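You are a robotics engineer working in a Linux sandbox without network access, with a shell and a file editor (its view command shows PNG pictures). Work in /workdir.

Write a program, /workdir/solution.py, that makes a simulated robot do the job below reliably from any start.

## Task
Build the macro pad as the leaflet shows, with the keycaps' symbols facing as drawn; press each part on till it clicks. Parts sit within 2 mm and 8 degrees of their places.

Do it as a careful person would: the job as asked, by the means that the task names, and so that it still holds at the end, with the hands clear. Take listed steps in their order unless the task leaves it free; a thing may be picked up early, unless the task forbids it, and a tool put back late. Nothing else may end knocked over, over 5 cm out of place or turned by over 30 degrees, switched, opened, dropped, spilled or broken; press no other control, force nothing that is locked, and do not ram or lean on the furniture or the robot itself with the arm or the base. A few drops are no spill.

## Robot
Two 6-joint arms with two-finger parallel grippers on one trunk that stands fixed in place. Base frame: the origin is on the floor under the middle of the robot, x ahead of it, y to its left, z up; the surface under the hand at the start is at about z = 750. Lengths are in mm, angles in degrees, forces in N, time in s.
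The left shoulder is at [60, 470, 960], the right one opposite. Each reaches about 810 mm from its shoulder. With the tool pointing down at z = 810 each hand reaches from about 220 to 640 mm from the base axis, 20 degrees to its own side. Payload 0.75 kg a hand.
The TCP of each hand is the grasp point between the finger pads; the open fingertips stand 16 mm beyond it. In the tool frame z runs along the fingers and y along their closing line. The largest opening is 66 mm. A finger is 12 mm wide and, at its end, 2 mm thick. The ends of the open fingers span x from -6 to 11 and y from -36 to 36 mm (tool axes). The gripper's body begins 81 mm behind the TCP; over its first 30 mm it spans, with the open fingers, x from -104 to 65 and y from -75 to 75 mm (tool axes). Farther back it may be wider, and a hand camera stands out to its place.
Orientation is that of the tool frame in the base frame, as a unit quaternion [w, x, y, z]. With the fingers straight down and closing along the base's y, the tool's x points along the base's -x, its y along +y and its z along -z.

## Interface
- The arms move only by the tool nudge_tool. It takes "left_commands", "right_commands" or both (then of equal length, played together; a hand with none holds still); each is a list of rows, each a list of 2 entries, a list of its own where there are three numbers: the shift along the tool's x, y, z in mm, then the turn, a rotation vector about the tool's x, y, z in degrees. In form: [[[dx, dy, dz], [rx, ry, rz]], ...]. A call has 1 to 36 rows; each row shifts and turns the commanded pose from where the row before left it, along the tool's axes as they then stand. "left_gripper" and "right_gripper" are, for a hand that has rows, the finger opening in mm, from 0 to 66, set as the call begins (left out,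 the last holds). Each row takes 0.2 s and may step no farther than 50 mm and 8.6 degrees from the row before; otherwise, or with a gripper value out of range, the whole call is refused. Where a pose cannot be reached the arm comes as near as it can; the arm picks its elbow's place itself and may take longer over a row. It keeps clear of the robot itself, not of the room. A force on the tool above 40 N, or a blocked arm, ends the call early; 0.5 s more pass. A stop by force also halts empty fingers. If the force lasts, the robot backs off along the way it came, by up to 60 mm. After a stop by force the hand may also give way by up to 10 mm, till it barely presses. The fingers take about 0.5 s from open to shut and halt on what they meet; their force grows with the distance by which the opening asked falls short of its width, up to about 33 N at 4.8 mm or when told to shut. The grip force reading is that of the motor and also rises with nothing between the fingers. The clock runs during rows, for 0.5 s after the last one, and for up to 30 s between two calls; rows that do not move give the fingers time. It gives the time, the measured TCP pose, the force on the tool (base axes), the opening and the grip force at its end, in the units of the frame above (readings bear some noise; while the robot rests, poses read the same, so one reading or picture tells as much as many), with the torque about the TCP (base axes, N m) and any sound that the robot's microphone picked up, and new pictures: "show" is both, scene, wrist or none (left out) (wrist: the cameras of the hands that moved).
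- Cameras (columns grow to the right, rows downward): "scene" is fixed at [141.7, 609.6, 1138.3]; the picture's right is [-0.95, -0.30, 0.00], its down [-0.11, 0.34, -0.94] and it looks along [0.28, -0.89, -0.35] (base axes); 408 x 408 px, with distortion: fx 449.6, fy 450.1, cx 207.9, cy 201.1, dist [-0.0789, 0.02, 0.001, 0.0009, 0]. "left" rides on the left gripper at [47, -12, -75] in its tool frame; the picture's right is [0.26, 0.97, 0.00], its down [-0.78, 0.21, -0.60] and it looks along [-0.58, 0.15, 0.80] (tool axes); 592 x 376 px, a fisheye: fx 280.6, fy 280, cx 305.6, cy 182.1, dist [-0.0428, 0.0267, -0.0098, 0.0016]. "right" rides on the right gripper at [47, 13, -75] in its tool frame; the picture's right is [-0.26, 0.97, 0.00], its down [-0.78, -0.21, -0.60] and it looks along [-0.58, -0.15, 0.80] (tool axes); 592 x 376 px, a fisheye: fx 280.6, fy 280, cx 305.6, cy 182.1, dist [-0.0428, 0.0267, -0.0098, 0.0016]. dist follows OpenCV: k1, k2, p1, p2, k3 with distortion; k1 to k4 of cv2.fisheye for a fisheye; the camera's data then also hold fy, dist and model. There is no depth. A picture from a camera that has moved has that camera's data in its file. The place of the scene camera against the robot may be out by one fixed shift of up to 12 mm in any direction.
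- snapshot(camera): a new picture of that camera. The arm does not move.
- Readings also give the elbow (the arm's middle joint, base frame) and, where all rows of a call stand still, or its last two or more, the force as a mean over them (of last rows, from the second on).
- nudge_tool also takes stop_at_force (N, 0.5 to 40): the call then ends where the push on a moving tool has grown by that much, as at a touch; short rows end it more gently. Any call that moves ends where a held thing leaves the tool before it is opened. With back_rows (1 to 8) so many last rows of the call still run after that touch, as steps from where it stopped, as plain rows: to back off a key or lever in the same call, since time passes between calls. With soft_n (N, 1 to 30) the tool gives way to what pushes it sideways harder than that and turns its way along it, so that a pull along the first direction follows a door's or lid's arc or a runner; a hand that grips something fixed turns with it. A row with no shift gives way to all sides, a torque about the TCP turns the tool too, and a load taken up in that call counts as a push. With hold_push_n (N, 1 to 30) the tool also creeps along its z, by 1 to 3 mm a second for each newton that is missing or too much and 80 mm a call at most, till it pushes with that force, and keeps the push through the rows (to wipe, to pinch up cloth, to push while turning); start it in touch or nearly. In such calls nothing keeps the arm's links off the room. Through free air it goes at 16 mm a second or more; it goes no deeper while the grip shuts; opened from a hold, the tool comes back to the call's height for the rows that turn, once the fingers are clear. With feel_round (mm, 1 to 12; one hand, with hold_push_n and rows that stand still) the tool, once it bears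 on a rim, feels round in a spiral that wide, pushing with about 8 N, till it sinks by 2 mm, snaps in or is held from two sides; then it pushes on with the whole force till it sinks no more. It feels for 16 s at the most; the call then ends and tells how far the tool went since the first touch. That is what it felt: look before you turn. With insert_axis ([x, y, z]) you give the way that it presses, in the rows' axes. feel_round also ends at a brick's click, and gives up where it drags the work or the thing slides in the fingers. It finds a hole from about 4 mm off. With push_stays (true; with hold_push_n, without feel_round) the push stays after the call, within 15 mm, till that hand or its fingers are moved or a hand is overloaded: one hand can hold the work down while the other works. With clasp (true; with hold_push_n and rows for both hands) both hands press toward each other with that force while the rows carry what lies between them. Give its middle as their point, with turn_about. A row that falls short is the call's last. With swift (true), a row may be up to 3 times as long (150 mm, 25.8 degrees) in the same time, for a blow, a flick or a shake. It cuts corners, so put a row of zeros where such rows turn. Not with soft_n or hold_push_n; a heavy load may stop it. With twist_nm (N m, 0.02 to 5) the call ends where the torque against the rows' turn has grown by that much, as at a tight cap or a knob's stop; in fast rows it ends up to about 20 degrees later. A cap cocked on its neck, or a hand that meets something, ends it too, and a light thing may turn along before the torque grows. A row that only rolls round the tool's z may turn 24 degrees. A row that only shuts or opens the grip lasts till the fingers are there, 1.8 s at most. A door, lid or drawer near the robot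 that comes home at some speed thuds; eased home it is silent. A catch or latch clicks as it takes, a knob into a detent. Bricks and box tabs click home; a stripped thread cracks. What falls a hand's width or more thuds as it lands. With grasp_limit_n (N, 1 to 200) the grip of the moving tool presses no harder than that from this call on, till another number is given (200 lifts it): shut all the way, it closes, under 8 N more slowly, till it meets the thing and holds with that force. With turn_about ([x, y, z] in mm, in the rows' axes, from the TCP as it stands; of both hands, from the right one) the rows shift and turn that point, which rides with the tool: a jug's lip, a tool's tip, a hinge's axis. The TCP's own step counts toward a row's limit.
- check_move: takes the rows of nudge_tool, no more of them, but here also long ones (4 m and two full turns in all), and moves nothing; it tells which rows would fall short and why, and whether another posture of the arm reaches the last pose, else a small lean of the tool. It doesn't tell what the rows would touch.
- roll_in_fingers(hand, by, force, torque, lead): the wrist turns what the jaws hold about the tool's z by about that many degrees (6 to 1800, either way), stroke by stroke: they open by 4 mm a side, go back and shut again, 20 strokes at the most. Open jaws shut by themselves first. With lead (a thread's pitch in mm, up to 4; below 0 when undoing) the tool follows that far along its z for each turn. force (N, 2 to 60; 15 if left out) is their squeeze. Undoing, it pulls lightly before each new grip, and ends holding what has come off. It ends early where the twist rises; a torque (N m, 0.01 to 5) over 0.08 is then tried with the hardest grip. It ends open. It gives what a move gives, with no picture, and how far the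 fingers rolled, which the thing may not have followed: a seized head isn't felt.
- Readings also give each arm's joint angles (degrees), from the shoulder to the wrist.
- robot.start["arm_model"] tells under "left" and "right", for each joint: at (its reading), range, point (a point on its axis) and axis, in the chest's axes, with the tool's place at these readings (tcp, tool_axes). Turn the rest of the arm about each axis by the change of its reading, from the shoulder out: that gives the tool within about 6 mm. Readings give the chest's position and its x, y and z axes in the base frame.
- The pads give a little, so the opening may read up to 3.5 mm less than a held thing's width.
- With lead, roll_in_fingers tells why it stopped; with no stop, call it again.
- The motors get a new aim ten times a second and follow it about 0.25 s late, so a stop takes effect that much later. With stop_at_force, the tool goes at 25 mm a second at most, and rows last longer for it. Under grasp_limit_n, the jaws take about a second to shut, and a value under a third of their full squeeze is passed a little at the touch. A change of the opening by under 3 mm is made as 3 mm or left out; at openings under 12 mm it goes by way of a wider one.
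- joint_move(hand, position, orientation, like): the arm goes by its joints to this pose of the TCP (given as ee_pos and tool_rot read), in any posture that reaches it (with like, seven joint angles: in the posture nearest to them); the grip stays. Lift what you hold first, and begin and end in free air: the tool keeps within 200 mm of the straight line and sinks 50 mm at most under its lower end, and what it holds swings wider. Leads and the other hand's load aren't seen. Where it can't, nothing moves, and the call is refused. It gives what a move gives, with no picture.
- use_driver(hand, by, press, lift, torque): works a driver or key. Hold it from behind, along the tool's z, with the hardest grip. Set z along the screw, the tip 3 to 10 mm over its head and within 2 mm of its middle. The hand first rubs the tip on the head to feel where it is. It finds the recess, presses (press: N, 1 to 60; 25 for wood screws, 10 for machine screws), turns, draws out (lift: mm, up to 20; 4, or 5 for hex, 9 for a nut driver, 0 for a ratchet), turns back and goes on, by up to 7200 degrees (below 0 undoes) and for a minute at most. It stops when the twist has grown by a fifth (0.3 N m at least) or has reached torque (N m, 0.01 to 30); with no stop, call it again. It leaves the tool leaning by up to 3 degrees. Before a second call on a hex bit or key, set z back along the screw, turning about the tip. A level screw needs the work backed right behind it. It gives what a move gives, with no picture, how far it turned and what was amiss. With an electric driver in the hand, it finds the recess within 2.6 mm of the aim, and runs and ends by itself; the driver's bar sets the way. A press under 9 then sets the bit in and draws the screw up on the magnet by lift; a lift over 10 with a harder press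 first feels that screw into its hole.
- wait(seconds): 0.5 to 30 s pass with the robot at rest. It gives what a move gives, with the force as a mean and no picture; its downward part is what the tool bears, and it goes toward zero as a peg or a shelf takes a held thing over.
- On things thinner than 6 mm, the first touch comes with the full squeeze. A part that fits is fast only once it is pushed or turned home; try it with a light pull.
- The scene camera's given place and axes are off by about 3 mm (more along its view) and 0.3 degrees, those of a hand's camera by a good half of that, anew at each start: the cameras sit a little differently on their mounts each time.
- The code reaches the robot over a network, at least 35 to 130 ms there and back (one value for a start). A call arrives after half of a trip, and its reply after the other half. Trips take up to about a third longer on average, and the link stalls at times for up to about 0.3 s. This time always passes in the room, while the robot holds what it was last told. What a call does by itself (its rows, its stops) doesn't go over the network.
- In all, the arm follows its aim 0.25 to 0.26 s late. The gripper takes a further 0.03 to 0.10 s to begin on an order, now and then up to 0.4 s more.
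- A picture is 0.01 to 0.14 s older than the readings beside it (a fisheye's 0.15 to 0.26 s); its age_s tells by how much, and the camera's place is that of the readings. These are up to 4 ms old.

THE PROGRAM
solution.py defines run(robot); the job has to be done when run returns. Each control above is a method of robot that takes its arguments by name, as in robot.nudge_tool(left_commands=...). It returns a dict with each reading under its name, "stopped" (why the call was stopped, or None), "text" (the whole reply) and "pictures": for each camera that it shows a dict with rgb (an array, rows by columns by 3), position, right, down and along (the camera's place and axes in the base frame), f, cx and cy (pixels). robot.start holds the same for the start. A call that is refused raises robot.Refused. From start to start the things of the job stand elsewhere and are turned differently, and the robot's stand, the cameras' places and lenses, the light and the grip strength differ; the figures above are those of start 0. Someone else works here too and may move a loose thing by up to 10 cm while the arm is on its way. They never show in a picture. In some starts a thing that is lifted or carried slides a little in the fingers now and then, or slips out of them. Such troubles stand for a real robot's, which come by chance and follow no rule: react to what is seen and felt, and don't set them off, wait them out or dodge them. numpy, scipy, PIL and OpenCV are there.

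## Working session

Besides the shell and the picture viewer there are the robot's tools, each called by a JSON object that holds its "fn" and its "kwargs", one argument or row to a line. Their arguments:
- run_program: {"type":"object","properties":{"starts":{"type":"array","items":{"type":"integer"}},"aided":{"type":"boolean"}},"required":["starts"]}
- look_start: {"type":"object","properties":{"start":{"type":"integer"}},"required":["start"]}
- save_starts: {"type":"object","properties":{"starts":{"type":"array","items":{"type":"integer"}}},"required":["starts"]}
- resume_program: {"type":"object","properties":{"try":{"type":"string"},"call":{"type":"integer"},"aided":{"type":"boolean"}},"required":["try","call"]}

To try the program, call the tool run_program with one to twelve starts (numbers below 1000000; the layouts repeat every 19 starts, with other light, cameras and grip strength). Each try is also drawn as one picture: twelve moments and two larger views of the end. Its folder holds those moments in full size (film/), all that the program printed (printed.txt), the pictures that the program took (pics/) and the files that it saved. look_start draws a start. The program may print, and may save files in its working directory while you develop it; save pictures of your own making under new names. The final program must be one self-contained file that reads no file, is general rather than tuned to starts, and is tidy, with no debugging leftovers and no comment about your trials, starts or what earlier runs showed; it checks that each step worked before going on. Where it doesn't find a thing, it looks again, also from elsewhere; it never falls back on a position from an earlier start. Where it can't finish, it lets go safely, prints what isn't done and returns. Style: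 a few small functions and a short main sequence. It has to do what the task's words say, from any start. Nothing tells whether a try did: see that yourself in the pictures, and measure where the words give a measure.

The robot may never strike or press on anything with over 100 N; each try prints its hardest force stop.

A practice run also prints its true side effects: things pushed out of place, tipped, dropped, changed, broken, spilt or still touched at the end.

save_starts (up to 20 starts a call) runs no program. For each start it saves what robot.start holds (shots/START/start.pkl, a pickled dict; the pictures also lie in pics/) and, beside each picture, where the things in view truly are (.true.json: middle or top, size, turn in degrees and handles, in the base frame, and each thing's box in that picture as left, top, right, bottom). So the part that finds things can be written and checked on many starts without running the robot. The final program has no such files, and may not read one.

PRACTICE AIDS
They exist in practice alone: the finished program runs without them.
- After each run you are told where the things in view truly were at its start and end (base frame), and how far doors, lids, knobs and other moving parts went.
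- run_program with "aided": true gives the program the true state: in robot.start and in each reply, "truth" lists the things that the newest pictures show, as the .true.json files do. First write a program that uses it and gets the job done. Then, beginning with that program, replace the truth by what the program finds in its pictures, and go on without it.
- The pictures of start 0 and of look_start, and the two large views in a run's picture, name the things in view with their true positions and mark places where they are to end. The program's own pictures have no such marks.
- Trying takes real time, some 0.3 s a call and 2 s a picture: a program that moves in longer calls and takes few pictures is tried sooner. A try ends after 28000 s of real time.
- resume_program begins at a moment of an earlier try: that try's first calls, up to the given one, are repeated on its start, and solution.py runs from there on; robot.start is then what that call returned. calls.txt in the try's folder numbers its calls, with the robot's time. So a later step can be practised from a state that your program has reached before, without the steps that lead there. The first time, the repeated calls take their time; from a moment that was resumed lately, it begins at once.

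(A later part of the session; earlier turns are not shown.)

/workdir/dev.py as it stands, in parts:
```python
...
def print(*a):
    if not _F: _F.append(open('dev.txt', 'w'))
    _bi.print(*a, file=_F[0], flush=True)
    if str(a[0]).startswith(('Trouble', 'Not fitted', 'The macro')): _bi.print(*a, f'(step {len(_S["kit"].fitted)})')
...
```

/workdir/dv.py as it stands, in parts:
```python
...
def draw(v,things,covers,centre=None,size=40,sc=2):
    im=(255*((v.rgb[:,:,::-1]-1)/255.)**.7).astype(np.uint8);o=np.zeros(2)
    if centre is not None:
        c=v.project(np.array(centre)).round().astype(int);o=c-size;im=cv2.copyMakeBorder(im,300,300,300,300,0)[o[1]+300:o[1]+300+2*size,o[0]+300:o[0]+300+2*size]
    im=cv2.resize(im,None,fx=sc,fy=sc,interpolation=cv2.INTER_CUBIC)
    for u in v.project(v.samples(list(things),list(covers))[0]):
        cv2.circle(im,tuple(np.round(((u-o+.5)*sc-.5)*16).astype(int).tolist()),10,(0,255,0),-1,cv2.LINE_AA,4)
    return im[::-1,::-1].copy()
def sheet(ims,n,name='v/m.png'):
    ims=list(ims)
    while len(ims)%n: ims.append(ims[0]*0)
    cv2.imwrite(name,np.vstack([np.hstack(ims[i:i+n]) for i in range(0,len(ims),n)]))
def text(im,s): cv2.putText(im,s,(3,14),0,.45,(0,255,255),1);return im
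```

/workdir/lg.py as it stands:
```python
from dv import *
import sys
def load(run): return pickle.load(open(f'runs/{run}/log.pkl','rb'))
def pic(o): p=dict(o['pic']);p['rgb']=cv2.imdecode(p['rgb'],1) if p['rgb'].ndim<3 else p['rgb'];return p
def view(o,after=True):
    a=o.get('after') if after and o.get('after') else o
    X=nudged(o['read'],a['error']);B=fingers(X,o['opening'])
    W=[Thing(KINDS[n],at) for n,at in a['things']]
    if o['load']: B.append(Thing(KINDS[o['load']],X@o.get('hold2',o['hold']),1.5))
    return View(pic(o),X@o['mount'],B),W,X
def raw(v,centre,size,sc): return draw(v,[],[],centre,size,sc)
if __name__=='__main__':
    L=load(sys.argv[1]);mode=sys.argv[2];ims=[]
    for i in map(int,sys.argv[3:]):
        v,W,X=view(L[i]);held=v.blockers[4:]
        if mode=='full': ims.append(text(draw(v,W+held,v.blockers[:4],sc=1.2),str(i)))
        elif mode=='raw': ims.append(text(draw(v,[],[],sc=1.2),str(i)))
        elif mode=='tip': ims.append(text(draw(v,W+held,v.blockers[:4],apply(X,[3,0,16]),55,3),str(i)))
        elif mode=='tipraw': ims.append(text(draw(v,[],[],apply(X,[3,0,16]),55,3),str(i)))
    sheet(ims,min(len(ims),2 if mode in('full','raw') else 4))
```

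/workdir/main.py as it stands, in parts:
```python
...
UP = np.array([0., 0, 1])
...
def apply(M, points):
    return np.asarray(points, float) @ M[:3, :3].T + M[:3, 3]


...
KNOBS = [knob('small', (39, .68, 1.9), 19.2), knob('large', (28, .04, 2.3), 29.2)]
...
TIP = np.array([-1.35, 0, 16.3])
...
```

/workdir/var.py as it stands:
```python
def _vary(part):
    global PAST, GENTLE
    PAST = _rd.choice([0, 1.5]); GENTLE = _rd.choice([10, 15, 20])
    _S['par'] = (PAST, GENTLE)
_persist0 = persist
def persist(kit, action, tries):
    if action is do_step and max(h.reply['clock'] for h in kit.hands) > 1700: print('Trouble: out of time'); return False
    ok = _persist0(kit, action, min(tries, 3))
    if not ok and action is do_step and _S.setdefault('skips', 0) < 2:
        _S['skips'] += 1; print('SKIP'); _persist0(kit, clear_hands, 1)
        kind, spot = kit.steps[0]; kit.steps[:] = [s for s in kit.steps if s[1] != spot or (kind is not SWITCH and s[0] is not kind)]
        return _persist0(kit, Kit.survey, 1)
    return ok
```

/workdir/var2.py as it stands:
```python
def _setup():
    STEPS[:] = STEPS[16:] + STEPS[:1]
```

{"fn": "resume_program", "kwargs": {
  "try": "032_start25",
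  "call": 184,
  "aided": true
}}

```text
start 25: the program ran to its end; ended at 259 s after 10 calls; force stops 0; side effects: pad switch3 is still touched; picture: runs/034_start25/film.png
truly, at the start (base frame, mm): key switch middle [435.0, 76.0, 768.0], turned -90.0 degrees; key switch middle [435.0, 41.0, 768.0], turned -90.0 degrees; key switch middle [435.0, 6.0, 768.0], turned -90.0 degrees; key switch middle [435.0, -29.0, 768.0], turned -90.0 degrees; key switch middle [375.0, 76.0, 768.0], turned -90.0 degrees; key switch middle [375.0, 41.0, 768.0], turned -90.0 degrees; key switch middle [375.0, 6.0, 768.0], turned -90.0 degrees; key switch middle [375.0, -29.0, 768.0], turned -90.0 degrees; red keycap middle [387.0, -351.0, 764.0], turned -90.0 degrees; orange keycap middle [447.0, -253.0, 764.0], turned -90.0 degrees; yellow keycap middle [327.0, -302.0, 764.0], turned -90.0 degrees; green keycap middle [447.0, -351.0, 764.0], turned -90.0 degrees; teal keycap middle [447.0, -302.0, 764.0], turned -90.0 degrees; blue keycap middle [327.0, -253.0, 764.0], turned -90.0 degrees; purple keycap middle [387.0, -302.0, 764.0], turned -90.0 degrees; white keycap middle [387.0, -253.0, 764.0], turned -90.0 degrees
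truly, at the end (base frame, mm): key switch middle [435.0, 76.0, 768.0], turned -90.0 degrees; key switch middle [435.0, 41.0, 768.0], turned -90.0 degrees; key switch middle [435.0, 6.0, 768.0], turned -90.0 degrees; key switch middle [434.0, -94.0, 844.0], turned -90.0 degrees; key switch middle [375.0, 76.0, 768.0], turned -90.0 degrees; key switch middle [375.0, 41.0, 768.0], turned -90.0 degrees; key switch middle [375.0, 6.0, 768.0], turned -90.0 degrees; key switch middle [375.0, -29.0, 768.0], turned -90.0 degrees; red keycap middle [387.0, -350.0, 764.0], turned -90.0 degrees; orange keycap middle [447.0, -252.0, 764.0], turned -90.0 degrees; yellow keycap middle [327.0, -301.0, 764.0], turned -90.0 degrees; green keycap middle [447.0, -350.0, 764.0], turned -90.0 degrees; teal keycap middle [447.0, -301.0, 764.0], turned -90.0 degrees; blue keycap middle [327.0, -252.0, 764.0], turned -90.0 degrees; purple keycap middle [387.0, -301.0, 764.0], turned -90.0 degrees; white keycap middle [387.0, -252.0, 764.0], turned -90.0 degrees
lift 251.2 [435.9 -21.3 789. ] 13.1 20.0 ([434.0, -29.0, 772.0], -90.0, 1) None
up 252.2 [434.6 -19.7 793.1] 13.1 19.9 ([432.0, -27.0, 775.0], -90.0, 2) None
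up 253.2 [434.5 -19.6 804.4] 13.1 18.9 ([432.0, -27.0, 787.0], -90.0, 2) None
up 254.2 [434.8 -20.5 817.7] 13.1 19.5 ([432.0, -28.0, 800.0], -90.0, 2) None
up 255.2 [435.1 -20.2 829.3] 13.1 19.3 ([433.0, -28.0, 812.0], -90.0, 2) None
up 256.3 [435.7 -19.7 840.5] 13.1 19.7 ([433.0, -28.0, 823.0], -90.0, 2) None
side 257.3 [435.7 -83.5 862.1] 13.1 19.4 ([433.0, -93.0, 845.0], -90.0, 1) None
side 258.3 [439.1 -21.1 844.2] 13.1 20.4 ([437.0, -29.0, 827.0], -90.0, 1) None
side 259.3 [436.8 -84.3 861.5] 13.1 19.7 ([434.0, -95.0, 845.0], -90.0, 1) None
```

```bash
cd /workdir && cat > t33.py <<'E'
from lg import *
ims=[]
for run,i in [('032_start35',14),('032_start35',41),('032_start39',30),('032_start25',19)]:
    L=load(run);v,W,X=view(L[i])
    P=min([t for t in W if t.kind in KNOBS],key=lambda t:norm((t.place-apply(X,TIP))[:2]))
    ims.append(text(draw(v,W+v.blockers[4:],v.blockers[:4],P.place+10*UP,50,3),f'{run} {i}'))
    ims.append(draw(v,[],[],P.place+10*UP,50,3))
for run,i in [('032_start35',41),('032_start39',30)]:
    L=load(run);v,W,X=view(L[i]);im=draw(v,W,v.blockers[:4],sc=1);im=cv2.copyMakeBorder(im,0,0,4,4,0);ims+=[im[76:,:300],im[76:,300:]]
sheet(ims,4)
E
python t33.py; python - <<'E'
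import pickle
s=pickle.load(open('/workdir/shots/0/start.pkl','rb'))
for side in ('left','right'):
    m=s['arm_model'][side]
    print(side,{k:v for k,v in m.items() if k!='joints'})
    for j in m['joints']: print('  ',j)
print({k:v for k,v in s.items() if 'allow' in k})
E
```

```text
left {'at': [53.82, 25.64, 0.0, 70.94, 0.07, 84.47, 53.57], 'range': [[-175.0, 175.0], [-104.0, 70.0], [0.0, 0.0], [2.0, 178.0], [-175.0, 175.0], [-105.0, 126.0], [-175.0, 175.0]], 'point': [[60.0, 470.0, -48.1], [60.0, 470.0, 0.0], [60.0, 470.0, 0.0], [168.3, 321.9, 244.7], [285.6, 161.5, 221.8], [344.2, 81.3, 210.3], [343.0, 82.8, 105.6]], 'axis': [[0.0, 0.0, -1.0], [0.8072, 0.5903, 0.0], [0.0, 0.0, 0.0], [0.8072, 0.5903, 0.0], [-0.5864, 0.8019, 0.1145], [0.8071, 0.5904, -0.0012], [0.0118, -0.014, 0.9998]], 'slides': [False, False, False, False, False, False, False], 'tcp': [341.9, 84.1, 10.6], 'tool_axes': [[-0.9999, 0.0034, 0.011], [0.0036, 0.9999, 0.014], [-0.011, 0.014, -0.9998]]}Traceback (most recent call last):
  File "<stdin>", line 6, in <module>
KeyError: 'joints'
```

View /workdir/v/m.png

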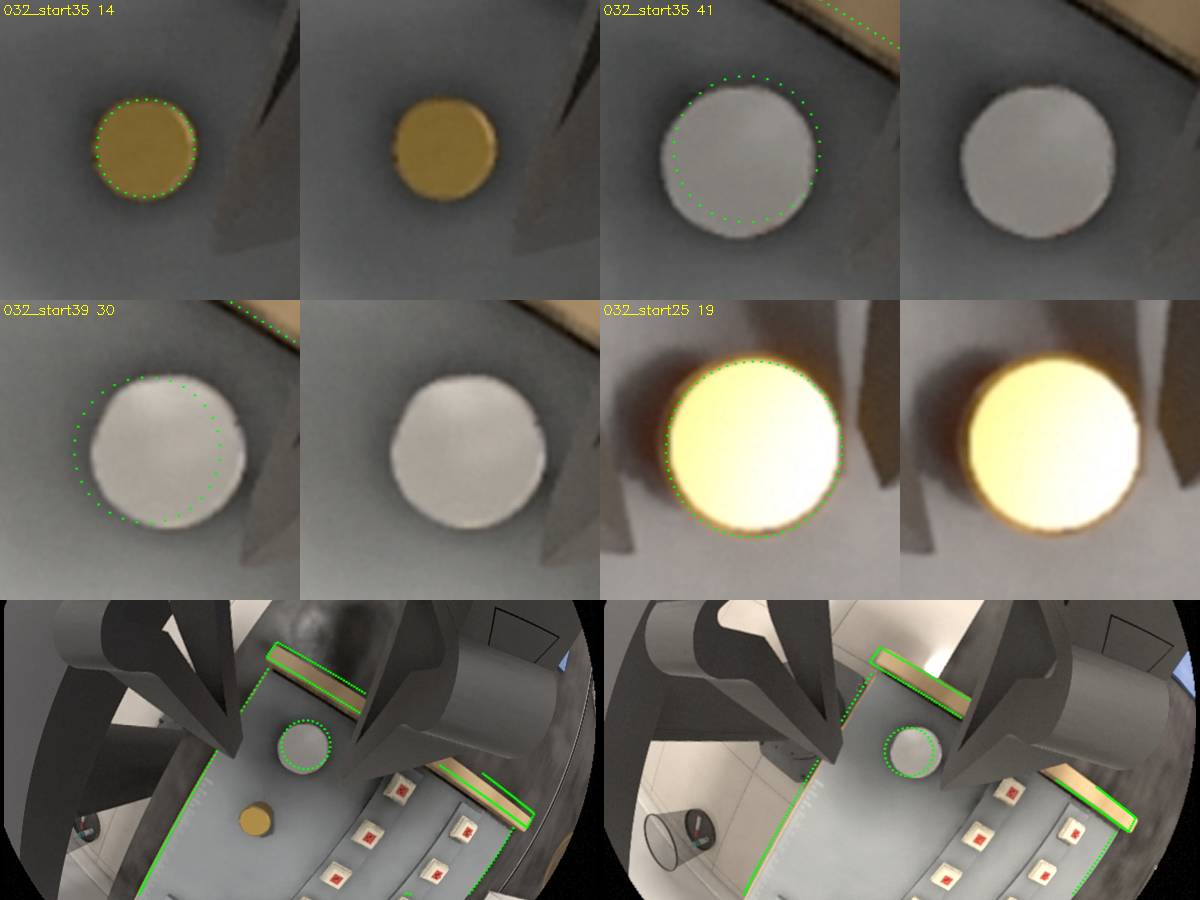

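```bash
cd /workdir && wc -l main.py dev.py var.py var2.py && sed -n 1,420p main.py
```

```text
 1053 main.py
   95 dev.py
   13 var.py
    2 var2.py
 1163 total
"""Builds the macro pad: switches, keycaps, display and knobs, in the leaflet's order.

Everything is found with the hand cameras, first by colour and then by fitting its edges.
The same edge fit tells how far a hand truly is from its reading. Poses are 4 x 4 matrices in
the base frame; lengths are in mm and angles in degrees.
"""
import itertools
from dataclasses import dataclass

import cv2
import numpy as np
from numpy.linalg import inv, norm
from scipy.spatial import ConvexHull
from scipy.spatial.transform import Rotation


class Trouble(Exception):
    """A step did not work."""


# ---------------------------------------------------------------------------------- geometry

UP = np.array([0., 0, 1])
DOWN = np.diag([-1., 1, -1])


def rot(vector):
    return cv2.Rodrigues(np.radians(np.asarray(vector, float)))[0]


def pose(place=(0, 0, 0), axes=np.eye(3)):
    M = np.eye(4)
    M[:3, :3], M[:3, 3] = axes, place
    return M


def twist(six):
    return pose(six[:3], rot(six[3:]))


def apply(M, points):
    return np.asarray(points, float) @ M[:3, :3].T + M[:3, 3]


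def shifted(M, by):
    return pose(M[:3, 3] + by, M[:3, :3])


def gap(A, B=np.eye(4)):
    """The shift and the turn that take pose B to pose A."""
    turn = Rotation.from_matrix(A[:3, :3] @ B[:3, :3].T).as_rotvec(degrees=True)
    return np.r_[A[:3, 3] - B[:3, 3], turn]


def distance(A, B):
    return norm(gap(A, B) * [1, 1, 1, 2, 2, 2])


def nudged(M, six):
    return pose(M[:3, 3] + six[:3], rot(six[3:]) @ M[:3, :3])


def yaw_of(M):
    return np.degrees(np.arctan2(M[1, 0], M[0, 0]))


def upright(place, yaw):
    return pose(place, rot(yaw * UP))


def wrapped(angle, period=360):
    return (angle + period / 2) % period - period / 2


def box(length, width, z, corner=0., at=(0, 0)):
    """The outline of a level rectangle, with rounded corners if asked."""
    points = []
    for k, signs in enumerate([(1, 1), (-1, 1), (-1, -1), (1, -1)]):
        centre = at + np.multiply(signs, [length / 2 - corner, width / 2 - corner])
        for t in np.radians(90 * k + np.linspace(0, 90, 4 if corner else 1)):
            points.append([*(centre + corner * np.array([np.cos(t), np.sin(t)])), z])
    return np.array(points)


def circle(diameter, z, count=24):
    t = np.arange(count) * 2 * np.pi / count
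    return np.c_[diameter / 2 * np.cos(t), diameter / 2 * np.sin(t), np.full(count, z)]


def sides(*outlines):
    return [pair for o in outlines for pair in zip(o, np.roll(o, -1, 0))]


# ------------------------------------------------------------------------------------ models

class Shape:
    """A convex body with some sharp lines on it."""

    def __init__(self, solid, lines=(), silhouette=True):
        self.solid, self.silhouette = np.vstack(solid), silhouette
        self.lines = np.reshape(lines, (-1, 2, 3))
        self.planes = np.unique(ConvexHull(self.solid).equations.round(4), axis=0)
        self.middle = (self.solid.max(0) + self.solid.min(0)) / 2
        self.radius = norm(self.solid - self.middle, axis=1).max()

    def edges(self, eye):
        """The segments that show as edges from the eye."""
        if not self.silhouette:
            return self.lines
        rays, ahead = self.solid - eye, self.middle - eye
        across = np.cross(ahead, [1, .1, .01])
        flat = np.c_[rays @ across, rays @ np.cross(ahead, across) / norm(ahead)]
        flat *= 1000 / (rays @ ahead)[:, None]
        rim = cv2.convexHull(flat.astype(np.float32), returnPoints=False).ravel()
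        return np.vstack([self.lines, sides(self.solid[rim])])

    def hides(self, eye, points, margin):
        outside = self.planes[:, :3] @ eye + self.planes[:, 3] - margin
        slope = (points - eye) @ self.planes[:, :3].T
        crossing = -outside / np.where(np.abs(slope) < 1e-9, 1e-9, slope)
        enter = np.where(slope < 0, crossing, 0).max(1).clip(0)
        return enter < np.where(slope >= 0, crossing, 1).min(1).clip(None, 1)


@dataclass(eq=False)
class Kind:
    """How a thing looks and, for a part, how it is held and fitted. Its origin is at its foot."""
    name: str
    shape: Shape
    colour: tuple = ()      # hue, saturation and brightness, against the grey mat
    patches: tuple = ()     # where it has that colour
    contrast: float = .1    # how much they stand out at the least
    yaws: tuple = (0,)      # the turns to try in a search
    symmetry: float = 90    # the turn after which it is the same again; 0 if it is round
    rest: float = 0         # height of the foot over the mat while it lies ready
    grip: float = 0         # height of the fingertips over the foot
    width: float = 0        # the opening that holds it
    top: float = 0          # its height
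    seat: float = 0         # height of the foot over the pad's top when it is home
    hover: float = 0        # height over that from which it is pressed on


@dataclass(eq=False)
class Thing:
    kind: Kind
    at: np.ndarray
    margin: float = .7

    @property
    def place(self):
        return self.at[:3, 3]


def moved(things, move):
    return [Thing(t.kind, move @ t.at) for t in things]


def carry(things, move):
    for thing in things:
        thing.at = move @ thing.at


def keycap(name, colour, symmetry, *symbol):
    solid = [box(17.8, 17.8, 0, 2.2), box(17.2, 17.2, 4.8, 2.2), box(14.5, 14.5, 11.7, 2.2)]
    marks = [np.c_[np.array(s)[:, :2], np.full(len(s), 11.7)] for s in symbol]
    return Kind(name + ' keycap', Shape(solid, sides(*marks)), colour, [box(16, 16, 9)],
                yaws=(0, 30, -30), symmetry=symmetry, grip=2.5, width=16.8, top=11.7, seat=6, hover=7)


def arrows(way):
    return [[(3.7, way * y), (-3.7, way * y), (0, way * (y - 4.17))] for y in (4.17, 0)]


def knob(name, colour, diameter):
    top = circle(diameter, 15.7, 32)
    return Kind(name + ' knob', Shape([circle(diameter, 0), top], sides(top), False), colour, [top],
                symmetry=0, grip=4, width=diameter - .4, top=15.7, seat=2.2, hover=14)


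PAD_HEIGHT = 17.8
HOLES = [(x, 23.5 + 19.05 * (k - 1.5)) for x in (6, -37) for k in range(4)]
SLOT = (42, 23.5)
SHAFTS = [(22, -47), (-29, -47)]
RAIL_Y, RAIL_WIDTH = 244, 12
RAILS = [box(230, RAIL_WIDTH, 13.5, at=(0, y)) for y in (RAIL_Y, -RAIL_Y)]
PLUS = [p for x, y in [(1, 1), (-1, 1), (-1, -1), (1, -1)]
        for p in [(3.5 * x, .84 * y), (.84 * x, .84 * y), (.84 * x, 3.5 * y)][::x * y]]

BOARD = Kind('board', Shape([box(230, 500, -2), box(230, 500, -8)],
                            sides(*RAILS) + sides(box(230, 470, -2))[1::2], False),
             (33, .45, 1.8), RAILS, .04, range(-30, 31, 5))
PAD = Kind('pad', Shape([box(114, 150, -1.5, 5.7), box(114, 150, -15, 5.7)],
                        sides(box(114, 150, 0, 5.7), box(3.8, 13.1, 0, at=SLOT),
                              *[box(14.45, 14.45, 0, at=h) for h in HOLES]), False),
           (223, .38, .75), [box(114, 150, 0)], .1, range(-40, 41, 10), rest=PAD_HEIGHT)
SWITCH = Kind('switch', Shape([box(15.4, 15.4, 7.9), box(15.4, 15.4, 9.3), box(11.75, 11.75, 14.6)],
                              sides(box(6.4, 6.4, 14.6))),
              (5, .68, 1.5), [box(6.4, 6.4, 15)], yaws=(0, 30, -30),
              rest=1, grip=10.4, width=13.2, top=18, seat=-7.9, hover=7.5)
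KEYCAPS = [  # in the order of HOLES: the back row, then the front row, each from the right
    keycap('green', (114, .54, 1.2), 360, [(3.3, 2.64), (-3.3, 2.64), (0, -4.23)]),
    keycap('yellow', (45, .74, 2.2), 180, *[box(6.1, 1.84, 0, at=(0, y)) for y in (1.75, -1.75)]),
    keycap('orange', (23, .77, 2.1), 90, box(6.06, 6.06, 0)),
    keycap('red', (2, .75, 1.6), 90, circle(6.64, 0, 16)),
    keycap('white', (29, .1, 2.2), 90, PLUS),
    keycap('purple', (276, .51, 1.4), 180, box(2.15, 7.54, 0)),
    keycap('blue', (227, .58, 1.6), 360, *arrows(1)),
    keycap('teal', (173, .58, 1.4), 360, *arrows(-1))]
DISPLAY = Kind('display', Shape([box(15.8, 46, 16.3), box(15.8, 46, 6.3)],
                                sides(box(11.6, 39.8, 16.3), box(16, 46, 16.3)), False),
               (218, .08, .45), [box(14.8, 45, 16.3)], yaws=range(-90, 90, 15),
               symmetry=180, grip=10, width=16.1, top=16.3, seat=-6.3, hover=9)
KNOBS = [knob('small', (39, .68, 1.9), 19.2), knob('large', (28, .04, 2.3), 29.2)]
STEPS = ([(SWITCH, hole) for hole in HOLES[3::-1] + HOLES[:3:-1]] + list(zip(KEYCAPS, HOLES))
         + [(DISPLAY, SLOT)] + list(zip(KNOBS, SHAFTS)))

# A shut finger in the tool frame: its blade, its knuckle, and the edges that the camera sees.
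TIP = np.array([-1.35, 0, 16.3])
BLADE = np.array([TIP, [8, 0, 16.4], [-1.35, 3, 16.3], [8, 3, 16.6],
                  [-27, 7, -56], [-27, 30, -56], [19, 5, -38], [19.3, 25.5, -38]])
KNUCKLE = np.array([[x, y, z] for y in (4.5, 40) for x, z in
                    [(-27, -80), (-27, -56), (19, -36), (28, -42), (33, -54), (30, -80)]])
FINGER_LINES = np.array([[[-24.93, 6.41, -49.7], [-1.35, -.1, 16.3]], [[-1.35, -.1, 16.3], [8, 0, 16.4]],
                         [[8.07, 3, 16.6], [18.1, 23.08, -32.3]]])
FINGERS = [(way, Kind('finger', Shape([body * [1, way, 1]]))) for way in (1, -1) for body in (BLADE, KNUCKLE)]
WRIST, BRACKET = np.array([0, 0, -200]), np.array([-104, 0, -81])


# ------------------------------------------------------------------------------------ vision

NEAR, WIDE = (8, 5, 3, 2), (24, 16, 10, 7, 5, 3, 2)     # how far edges are sought, round by round, px
LEVEL = (3, 3, .01, .01, .01, 6)                        # the freedom of a thing that lies level
GOOD, FAIR, POOR = .8, .55, .3                          # shares of a model's edges that are found


def guesses(*offsets):
    """No offset, then each of these either way."""
    return [np.zeros(6)] + [way * np.array(o, float) for o in offsets for way in (1, -1)]


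class View:
    """One picture of a hand camera, with the camera's pose and what the hand hides of it."""

    def __init__(self, picture, at, blockers=()):
        self.rgb, self.at, self.blockers = picture['rgb'].astype(np.float32) + 1, at, list(blockers)
        self.focal = np.array([picture['f'], picture['fy']])
        self.centre = np.array([picture['cx'], picture['cy']])
        self.bend = [*picture['dist'][::-1], 1]
        light, tint = np.sqrt(self.rgb + 3).mean(2, keepdims=True), np.log(self.rgb + 30)
        self.tones = cv2.GaussianBlur(16 * light + 250 * (tint - tint.mean(2, keepdims=True)), (0, 0), .7)

    def project(self, points):
        p = apply(inv(self.at), points)
        radius = np.hypot(p[..., :1], p[..., 1:2]) + 1e-9
        angle = np.arctan2(radius, p[..., 2:])
        return self.centre + self.focal * p[..., :2] * angle * np.polyval(self.bend, angle ** 2) / radius

    def shows(self, points, covers):
        """Which points are in the picture and behind none of the covers."""
        uv, eye = self.project(points), self.at[:3, 3]
        shown = (uv > 4).all(1) & (uv < np.array(self.rgb.shape[1::-1]) - 5).all(1)
        shown &= norm(uv - self.centre, axis=1) < 270
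        rays = (points - eye) / norm(points - eye, axis=1, keepdims=True)
        for cover in covers if shown.any() else ():
            shape = cover.kind.shape
            middle = apply(cover.at, shape.middle) - eye
            near = shown & (middle @ middle - (rays @ middle) ** 2 < (shape.radius + 2) ** 2)
            if near.any():
                into = inv(cover.at)
                shown[near] = ~shape.hides(apply(into, eye), apply(into, points[near]), cover.margin)
        return shown

    def samples(self, things, covers):
        """Points along the visible edges of the things, and the edges' directions there."""
        found = [np.zeros((0, 6))]
        for thing in things:
            edges = apply(thing.at, thing.kind.shape.edges(apply(inv(thing.at), self.at[:3, 3])))
            pixels = norm(np.diff(self.project(edges), axis=1)[:, 0], axis=1)
            counts = np.maximum(pixels // 2.5, pixels > 1.2).clip(0, 150).astype(int)
            which = np.repeat(np.arange(len(edges)), counts)
            share = (np.arange(len(which)) - (counts.cumsum() - counts)[which] + .5) / counts[which]
            along = edges[which, 1] - edges[which, 0]
            points = edges[which, 0] + along * share[:, None]
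            shown = self.shows(points, [t for t in things + covers if t is not thing])
            found.append(np.c_[points, along / norm(along, axis=1, keepdims=True)][shown])
        return np.hsplit(np.vstack(found), 2)

    def seek(self, uv, normals, reach):
        """How far along each normal the nearest clear edge lies, and how clear it is."""
        steps = np.arange(-reach - 1.5, reach + 1.6, .5)
        line = uv[:, None] + steps[:, None] * normals[:, None]
        aside = normals[:, None, ::-1] * [1, -1]
        profile = sum(cv2.remap(self.tones, (line + k * aside).astype(np.float32), None, cv2.INTER_LINEAR)
                      for k in (-1, 0, 1)) / 3
        slope, steps = norm(profile[:, 2:] - profile[:, :-2], axis=2), steps[2:-2]
        peak = (slope[:, 1:-1] >= slope[:, :-2]) & (slope[:, 1:-1] > slope[:, 2:])
        score = peak * slope[:, 1:-1].clip(0, 25) ** .7 * np.exp(-.5 * (steps / (.6 * reach)) ** 2)
        rows, best = np.arange(len(uv)), score.argmax(1)
        a, b, c = (slope[rows, best + k] for k in range(3))
        offset = steps[best] + np.clip(.25 * (a - c) / np.minimum(a - 2 * b + c, -1e-6), -.5, .5)
        return offset, (peak[rows, best] & (b > 3)) * np.minimum(b / 12, 1)

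    def align(self, things, covers, frame, freedom, reaches=NEAR, start=np.zeros(6), least=20):
        """Moves the things as one onto their edges in the picture. Freedom is how far they may well be
        off, along and about the frame's axes. Gives the share of edges that match, and the move."""
        def move(x):
            return frame @ twist(x) @ inv(frame)

        def miss(x):
            return ((self.project(apply(move(x), points)) - uv) * normals).sum(1) - offset

        x, prior = start, np.diag(1 / np.square(freedom))
        for reach in reaches:
            points, along = self.samples(moved(things, move(x)), covers)
            if len(points) < least:
                return 0, np.eye(4)
            uv = self.project(points)
            normals = (self.project(points + .1 * along) - uv)[:, ::-1] * [1, -1]
            normals /= norm(normals, axis=1, keepdims=True) + 1e-9
            offset, clarity = self.seek(uv, normals, reach)
            points = apply(inv(move(x)), points)
            rest = miss(x)
            J = np.transpose([(miss(x + .01 * e) - rest) / .01 for e in np.eye(6)])
            for _ in range(4):
                weight = clarity ** 2 / (1 + (4 * rest / reach) ** 2) / (.5 + reach / 5) ** 2
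                step = -np.linalg.solve(J.T @ (J * weight[:, None]) + prior, J.T @ (weight * rest) + prior @ x)
                x, rest = x + step, rest + J @ step
        allowed = np.maximum(.7, 100 / norm(points - self.at[:3, 3], axis=1))
        return np.mean((np.abs(rest) < allowed) & (clarity > 0)), move(x)

    def fit(self, things, covers, frame, freedom, starts):
        """Aligns from one start after the other, and then from afar, till the match is good."""
        best = 0, np.eye(4)
        for reaches, start in [(NEAR, s) for s in starts] + [(WIDE, starts[0])]:
            result = self.align(things, covers, frame, freedom, reaches, start)
            best = result if result[0] > best[0] + .08 else best
            if best[0] > GOOD:
                break
        return best

    def grey(self, board=None):
        """The colour of the mat or, while that is not found, of the picture's middle tones."""
        if board:
            points = apply(board.at, np.mgrid[-100:101:8, -230:231:8, 0:1].reshape(3, -1).T)
            uv = self.project(points[self.shows(points, self.blockers)]).round().astype(int)
            if len(uv) > 30:
                return np.median(self.rgb[uv[:, 1], uv[:, 0]], axis=0)
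        pixels = self.rgb[::4, ::4].reshape(-1, 3)
        low, high = np.percentile(pixels.sum(1), [55, 85])
        return np.median(pixels[(pixels.sum(1) >= low) & (pixels.sum(1) <= high)], axis=0)

    def colour_map(self, kind, centre, board, cell, half):
        """A level grid of places for the kind's foot, and how much its colour shows over each."""
        places = centre + cell * np.mgrid[-half:half, -half:half, 0:1].transpose(1, 2, 3, 0)[:, :, 0]
        uv = self.project(places + kind.patches[0][0, 2] * UP)
        flat = cv2.remap(self.rgb / self.grey(board), uv.astype(np.float32), None, cv2.INTER_LINEAR)
        hue, saturation, value = cv2.split(cv2.cvtColor(flat + 1e-3, cv2.COLOR_RGB2HSV))
        h, s, v = kind.colour
        return places, np.exp(-.5 * ((wrapped(hue - h) * s / 6) ** 2 + ((saturation - s) / .16) ** 2
                                     + (np.log(value / v) / .45) ** 2))

    def candidates(self, kind, floor, board=None, cell=1.5):
        """Things of this kind wherever a patch of its colour and size stands out, the likeliest first."""
        z = floor + kind.rest
        centre = np.r_[self.at[:2, 3] + self.at[:2, 2] * (self.at[2, 3] - z) / 2, z]
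        places, alike = self.colour_map(kind, centre, board, cell, 200)
        found = []
        for yaw in kind.yaws:
            score = stands_out(alike, kind, yaw, cell)
            peaks = (score == cv2.dilate(score, np.ones((9, 9)))) & (score > kind.contrast)
            found += [(s, upright(p, yaw)) for s, p in zip(score[peaks], places[peaks])]
        return [Thing(kind, at) for _, at in sorted(found, key=lambda f: -f[0])]

    def colour_offset(self, part, board, cell=.5):
        """The shift, in the part's axes, to where its colour shows best close by."""
        places, alike = self.colour_map(part.kind, part.place, board, cell, 50)
        score = stands_out(alike, part.kind, yaw_of(part.at), cell)
        score[norm(places - part.place, axis=2) > 8] = -1
        return np.r_[apply(inv(part.at), places.reshape(-1, 3)[score.argmax()]), 0, 0, 0]

    def best_of(self, group, places, covers, freedom, needed):
        """The pose of a large thing that matches best, if enough of it is in the picture."""
        best = needed, None
        for at in places:
            trial = moved(group, at @ inv(group[0].at))
            match, move = self.align(trial, self.blockers + covers, at, freedom, WIDE, least=130)
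            best = (match, move @ at) if match > best[0] else best
        return best[1]


def stands_out(alike, kind, yaw, cell):
    """For each place, the mean over the kind's patches less the mean over a band around them."""
    outlines = [(p @ rot(yaw * UP).T)[:, 1::-1] / cell for p in kind.patches]
    half = int(np.abs(outlines).max()) + 6
    inside = np.zeros((2 * half + 1,) * 2, np.uint8)
    cv2.fillPoly(inside, [(o + half).round().astype(np.int32) for o in outlines], 1)
    band = cv2.dilate(inside, np.ones((9, 9))) - cv2.dilate(inside, np.ones((3, 3)))
    return cv2.filter2D(alike, -1, inside / inside.sum() - band / band.sum(), borderType=cv2.BORDER_CONSTANT)


# ------------------------------------------------------------------------------------- hands

TABLE = 750                 # about
EASY, FARTHEST = 575, 588   # level distance from shoulder to wrist
GENTLE, FIRM = 15, 200      # limits of the grip, N
FEEL, PRESS = 22, 33        # pushes, N
CLEAR = 90                  # height of the TCP over the mat at which a hand may travel


class Hand:
    """One arm. It knows the pose it was told (aim) and how far it truly is from its reading (error)."""

    def __init__(self, robot, side):
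        self.robot, self.side, self.reply = robot, side, robot.start
        self.way = 1 if side == 'left' else -1
        self.shoulder = np.array([60, 470 * self.way])
        self.aim, self.error = self.read(), np.zeros(6)
        self.tracks = []                    # pairs of a true pose and its reading
        self.mount, self.mount_match = None, 0
        self.load, self.hold = None, None   # the part that it holds, and its pose in the tool frame
```

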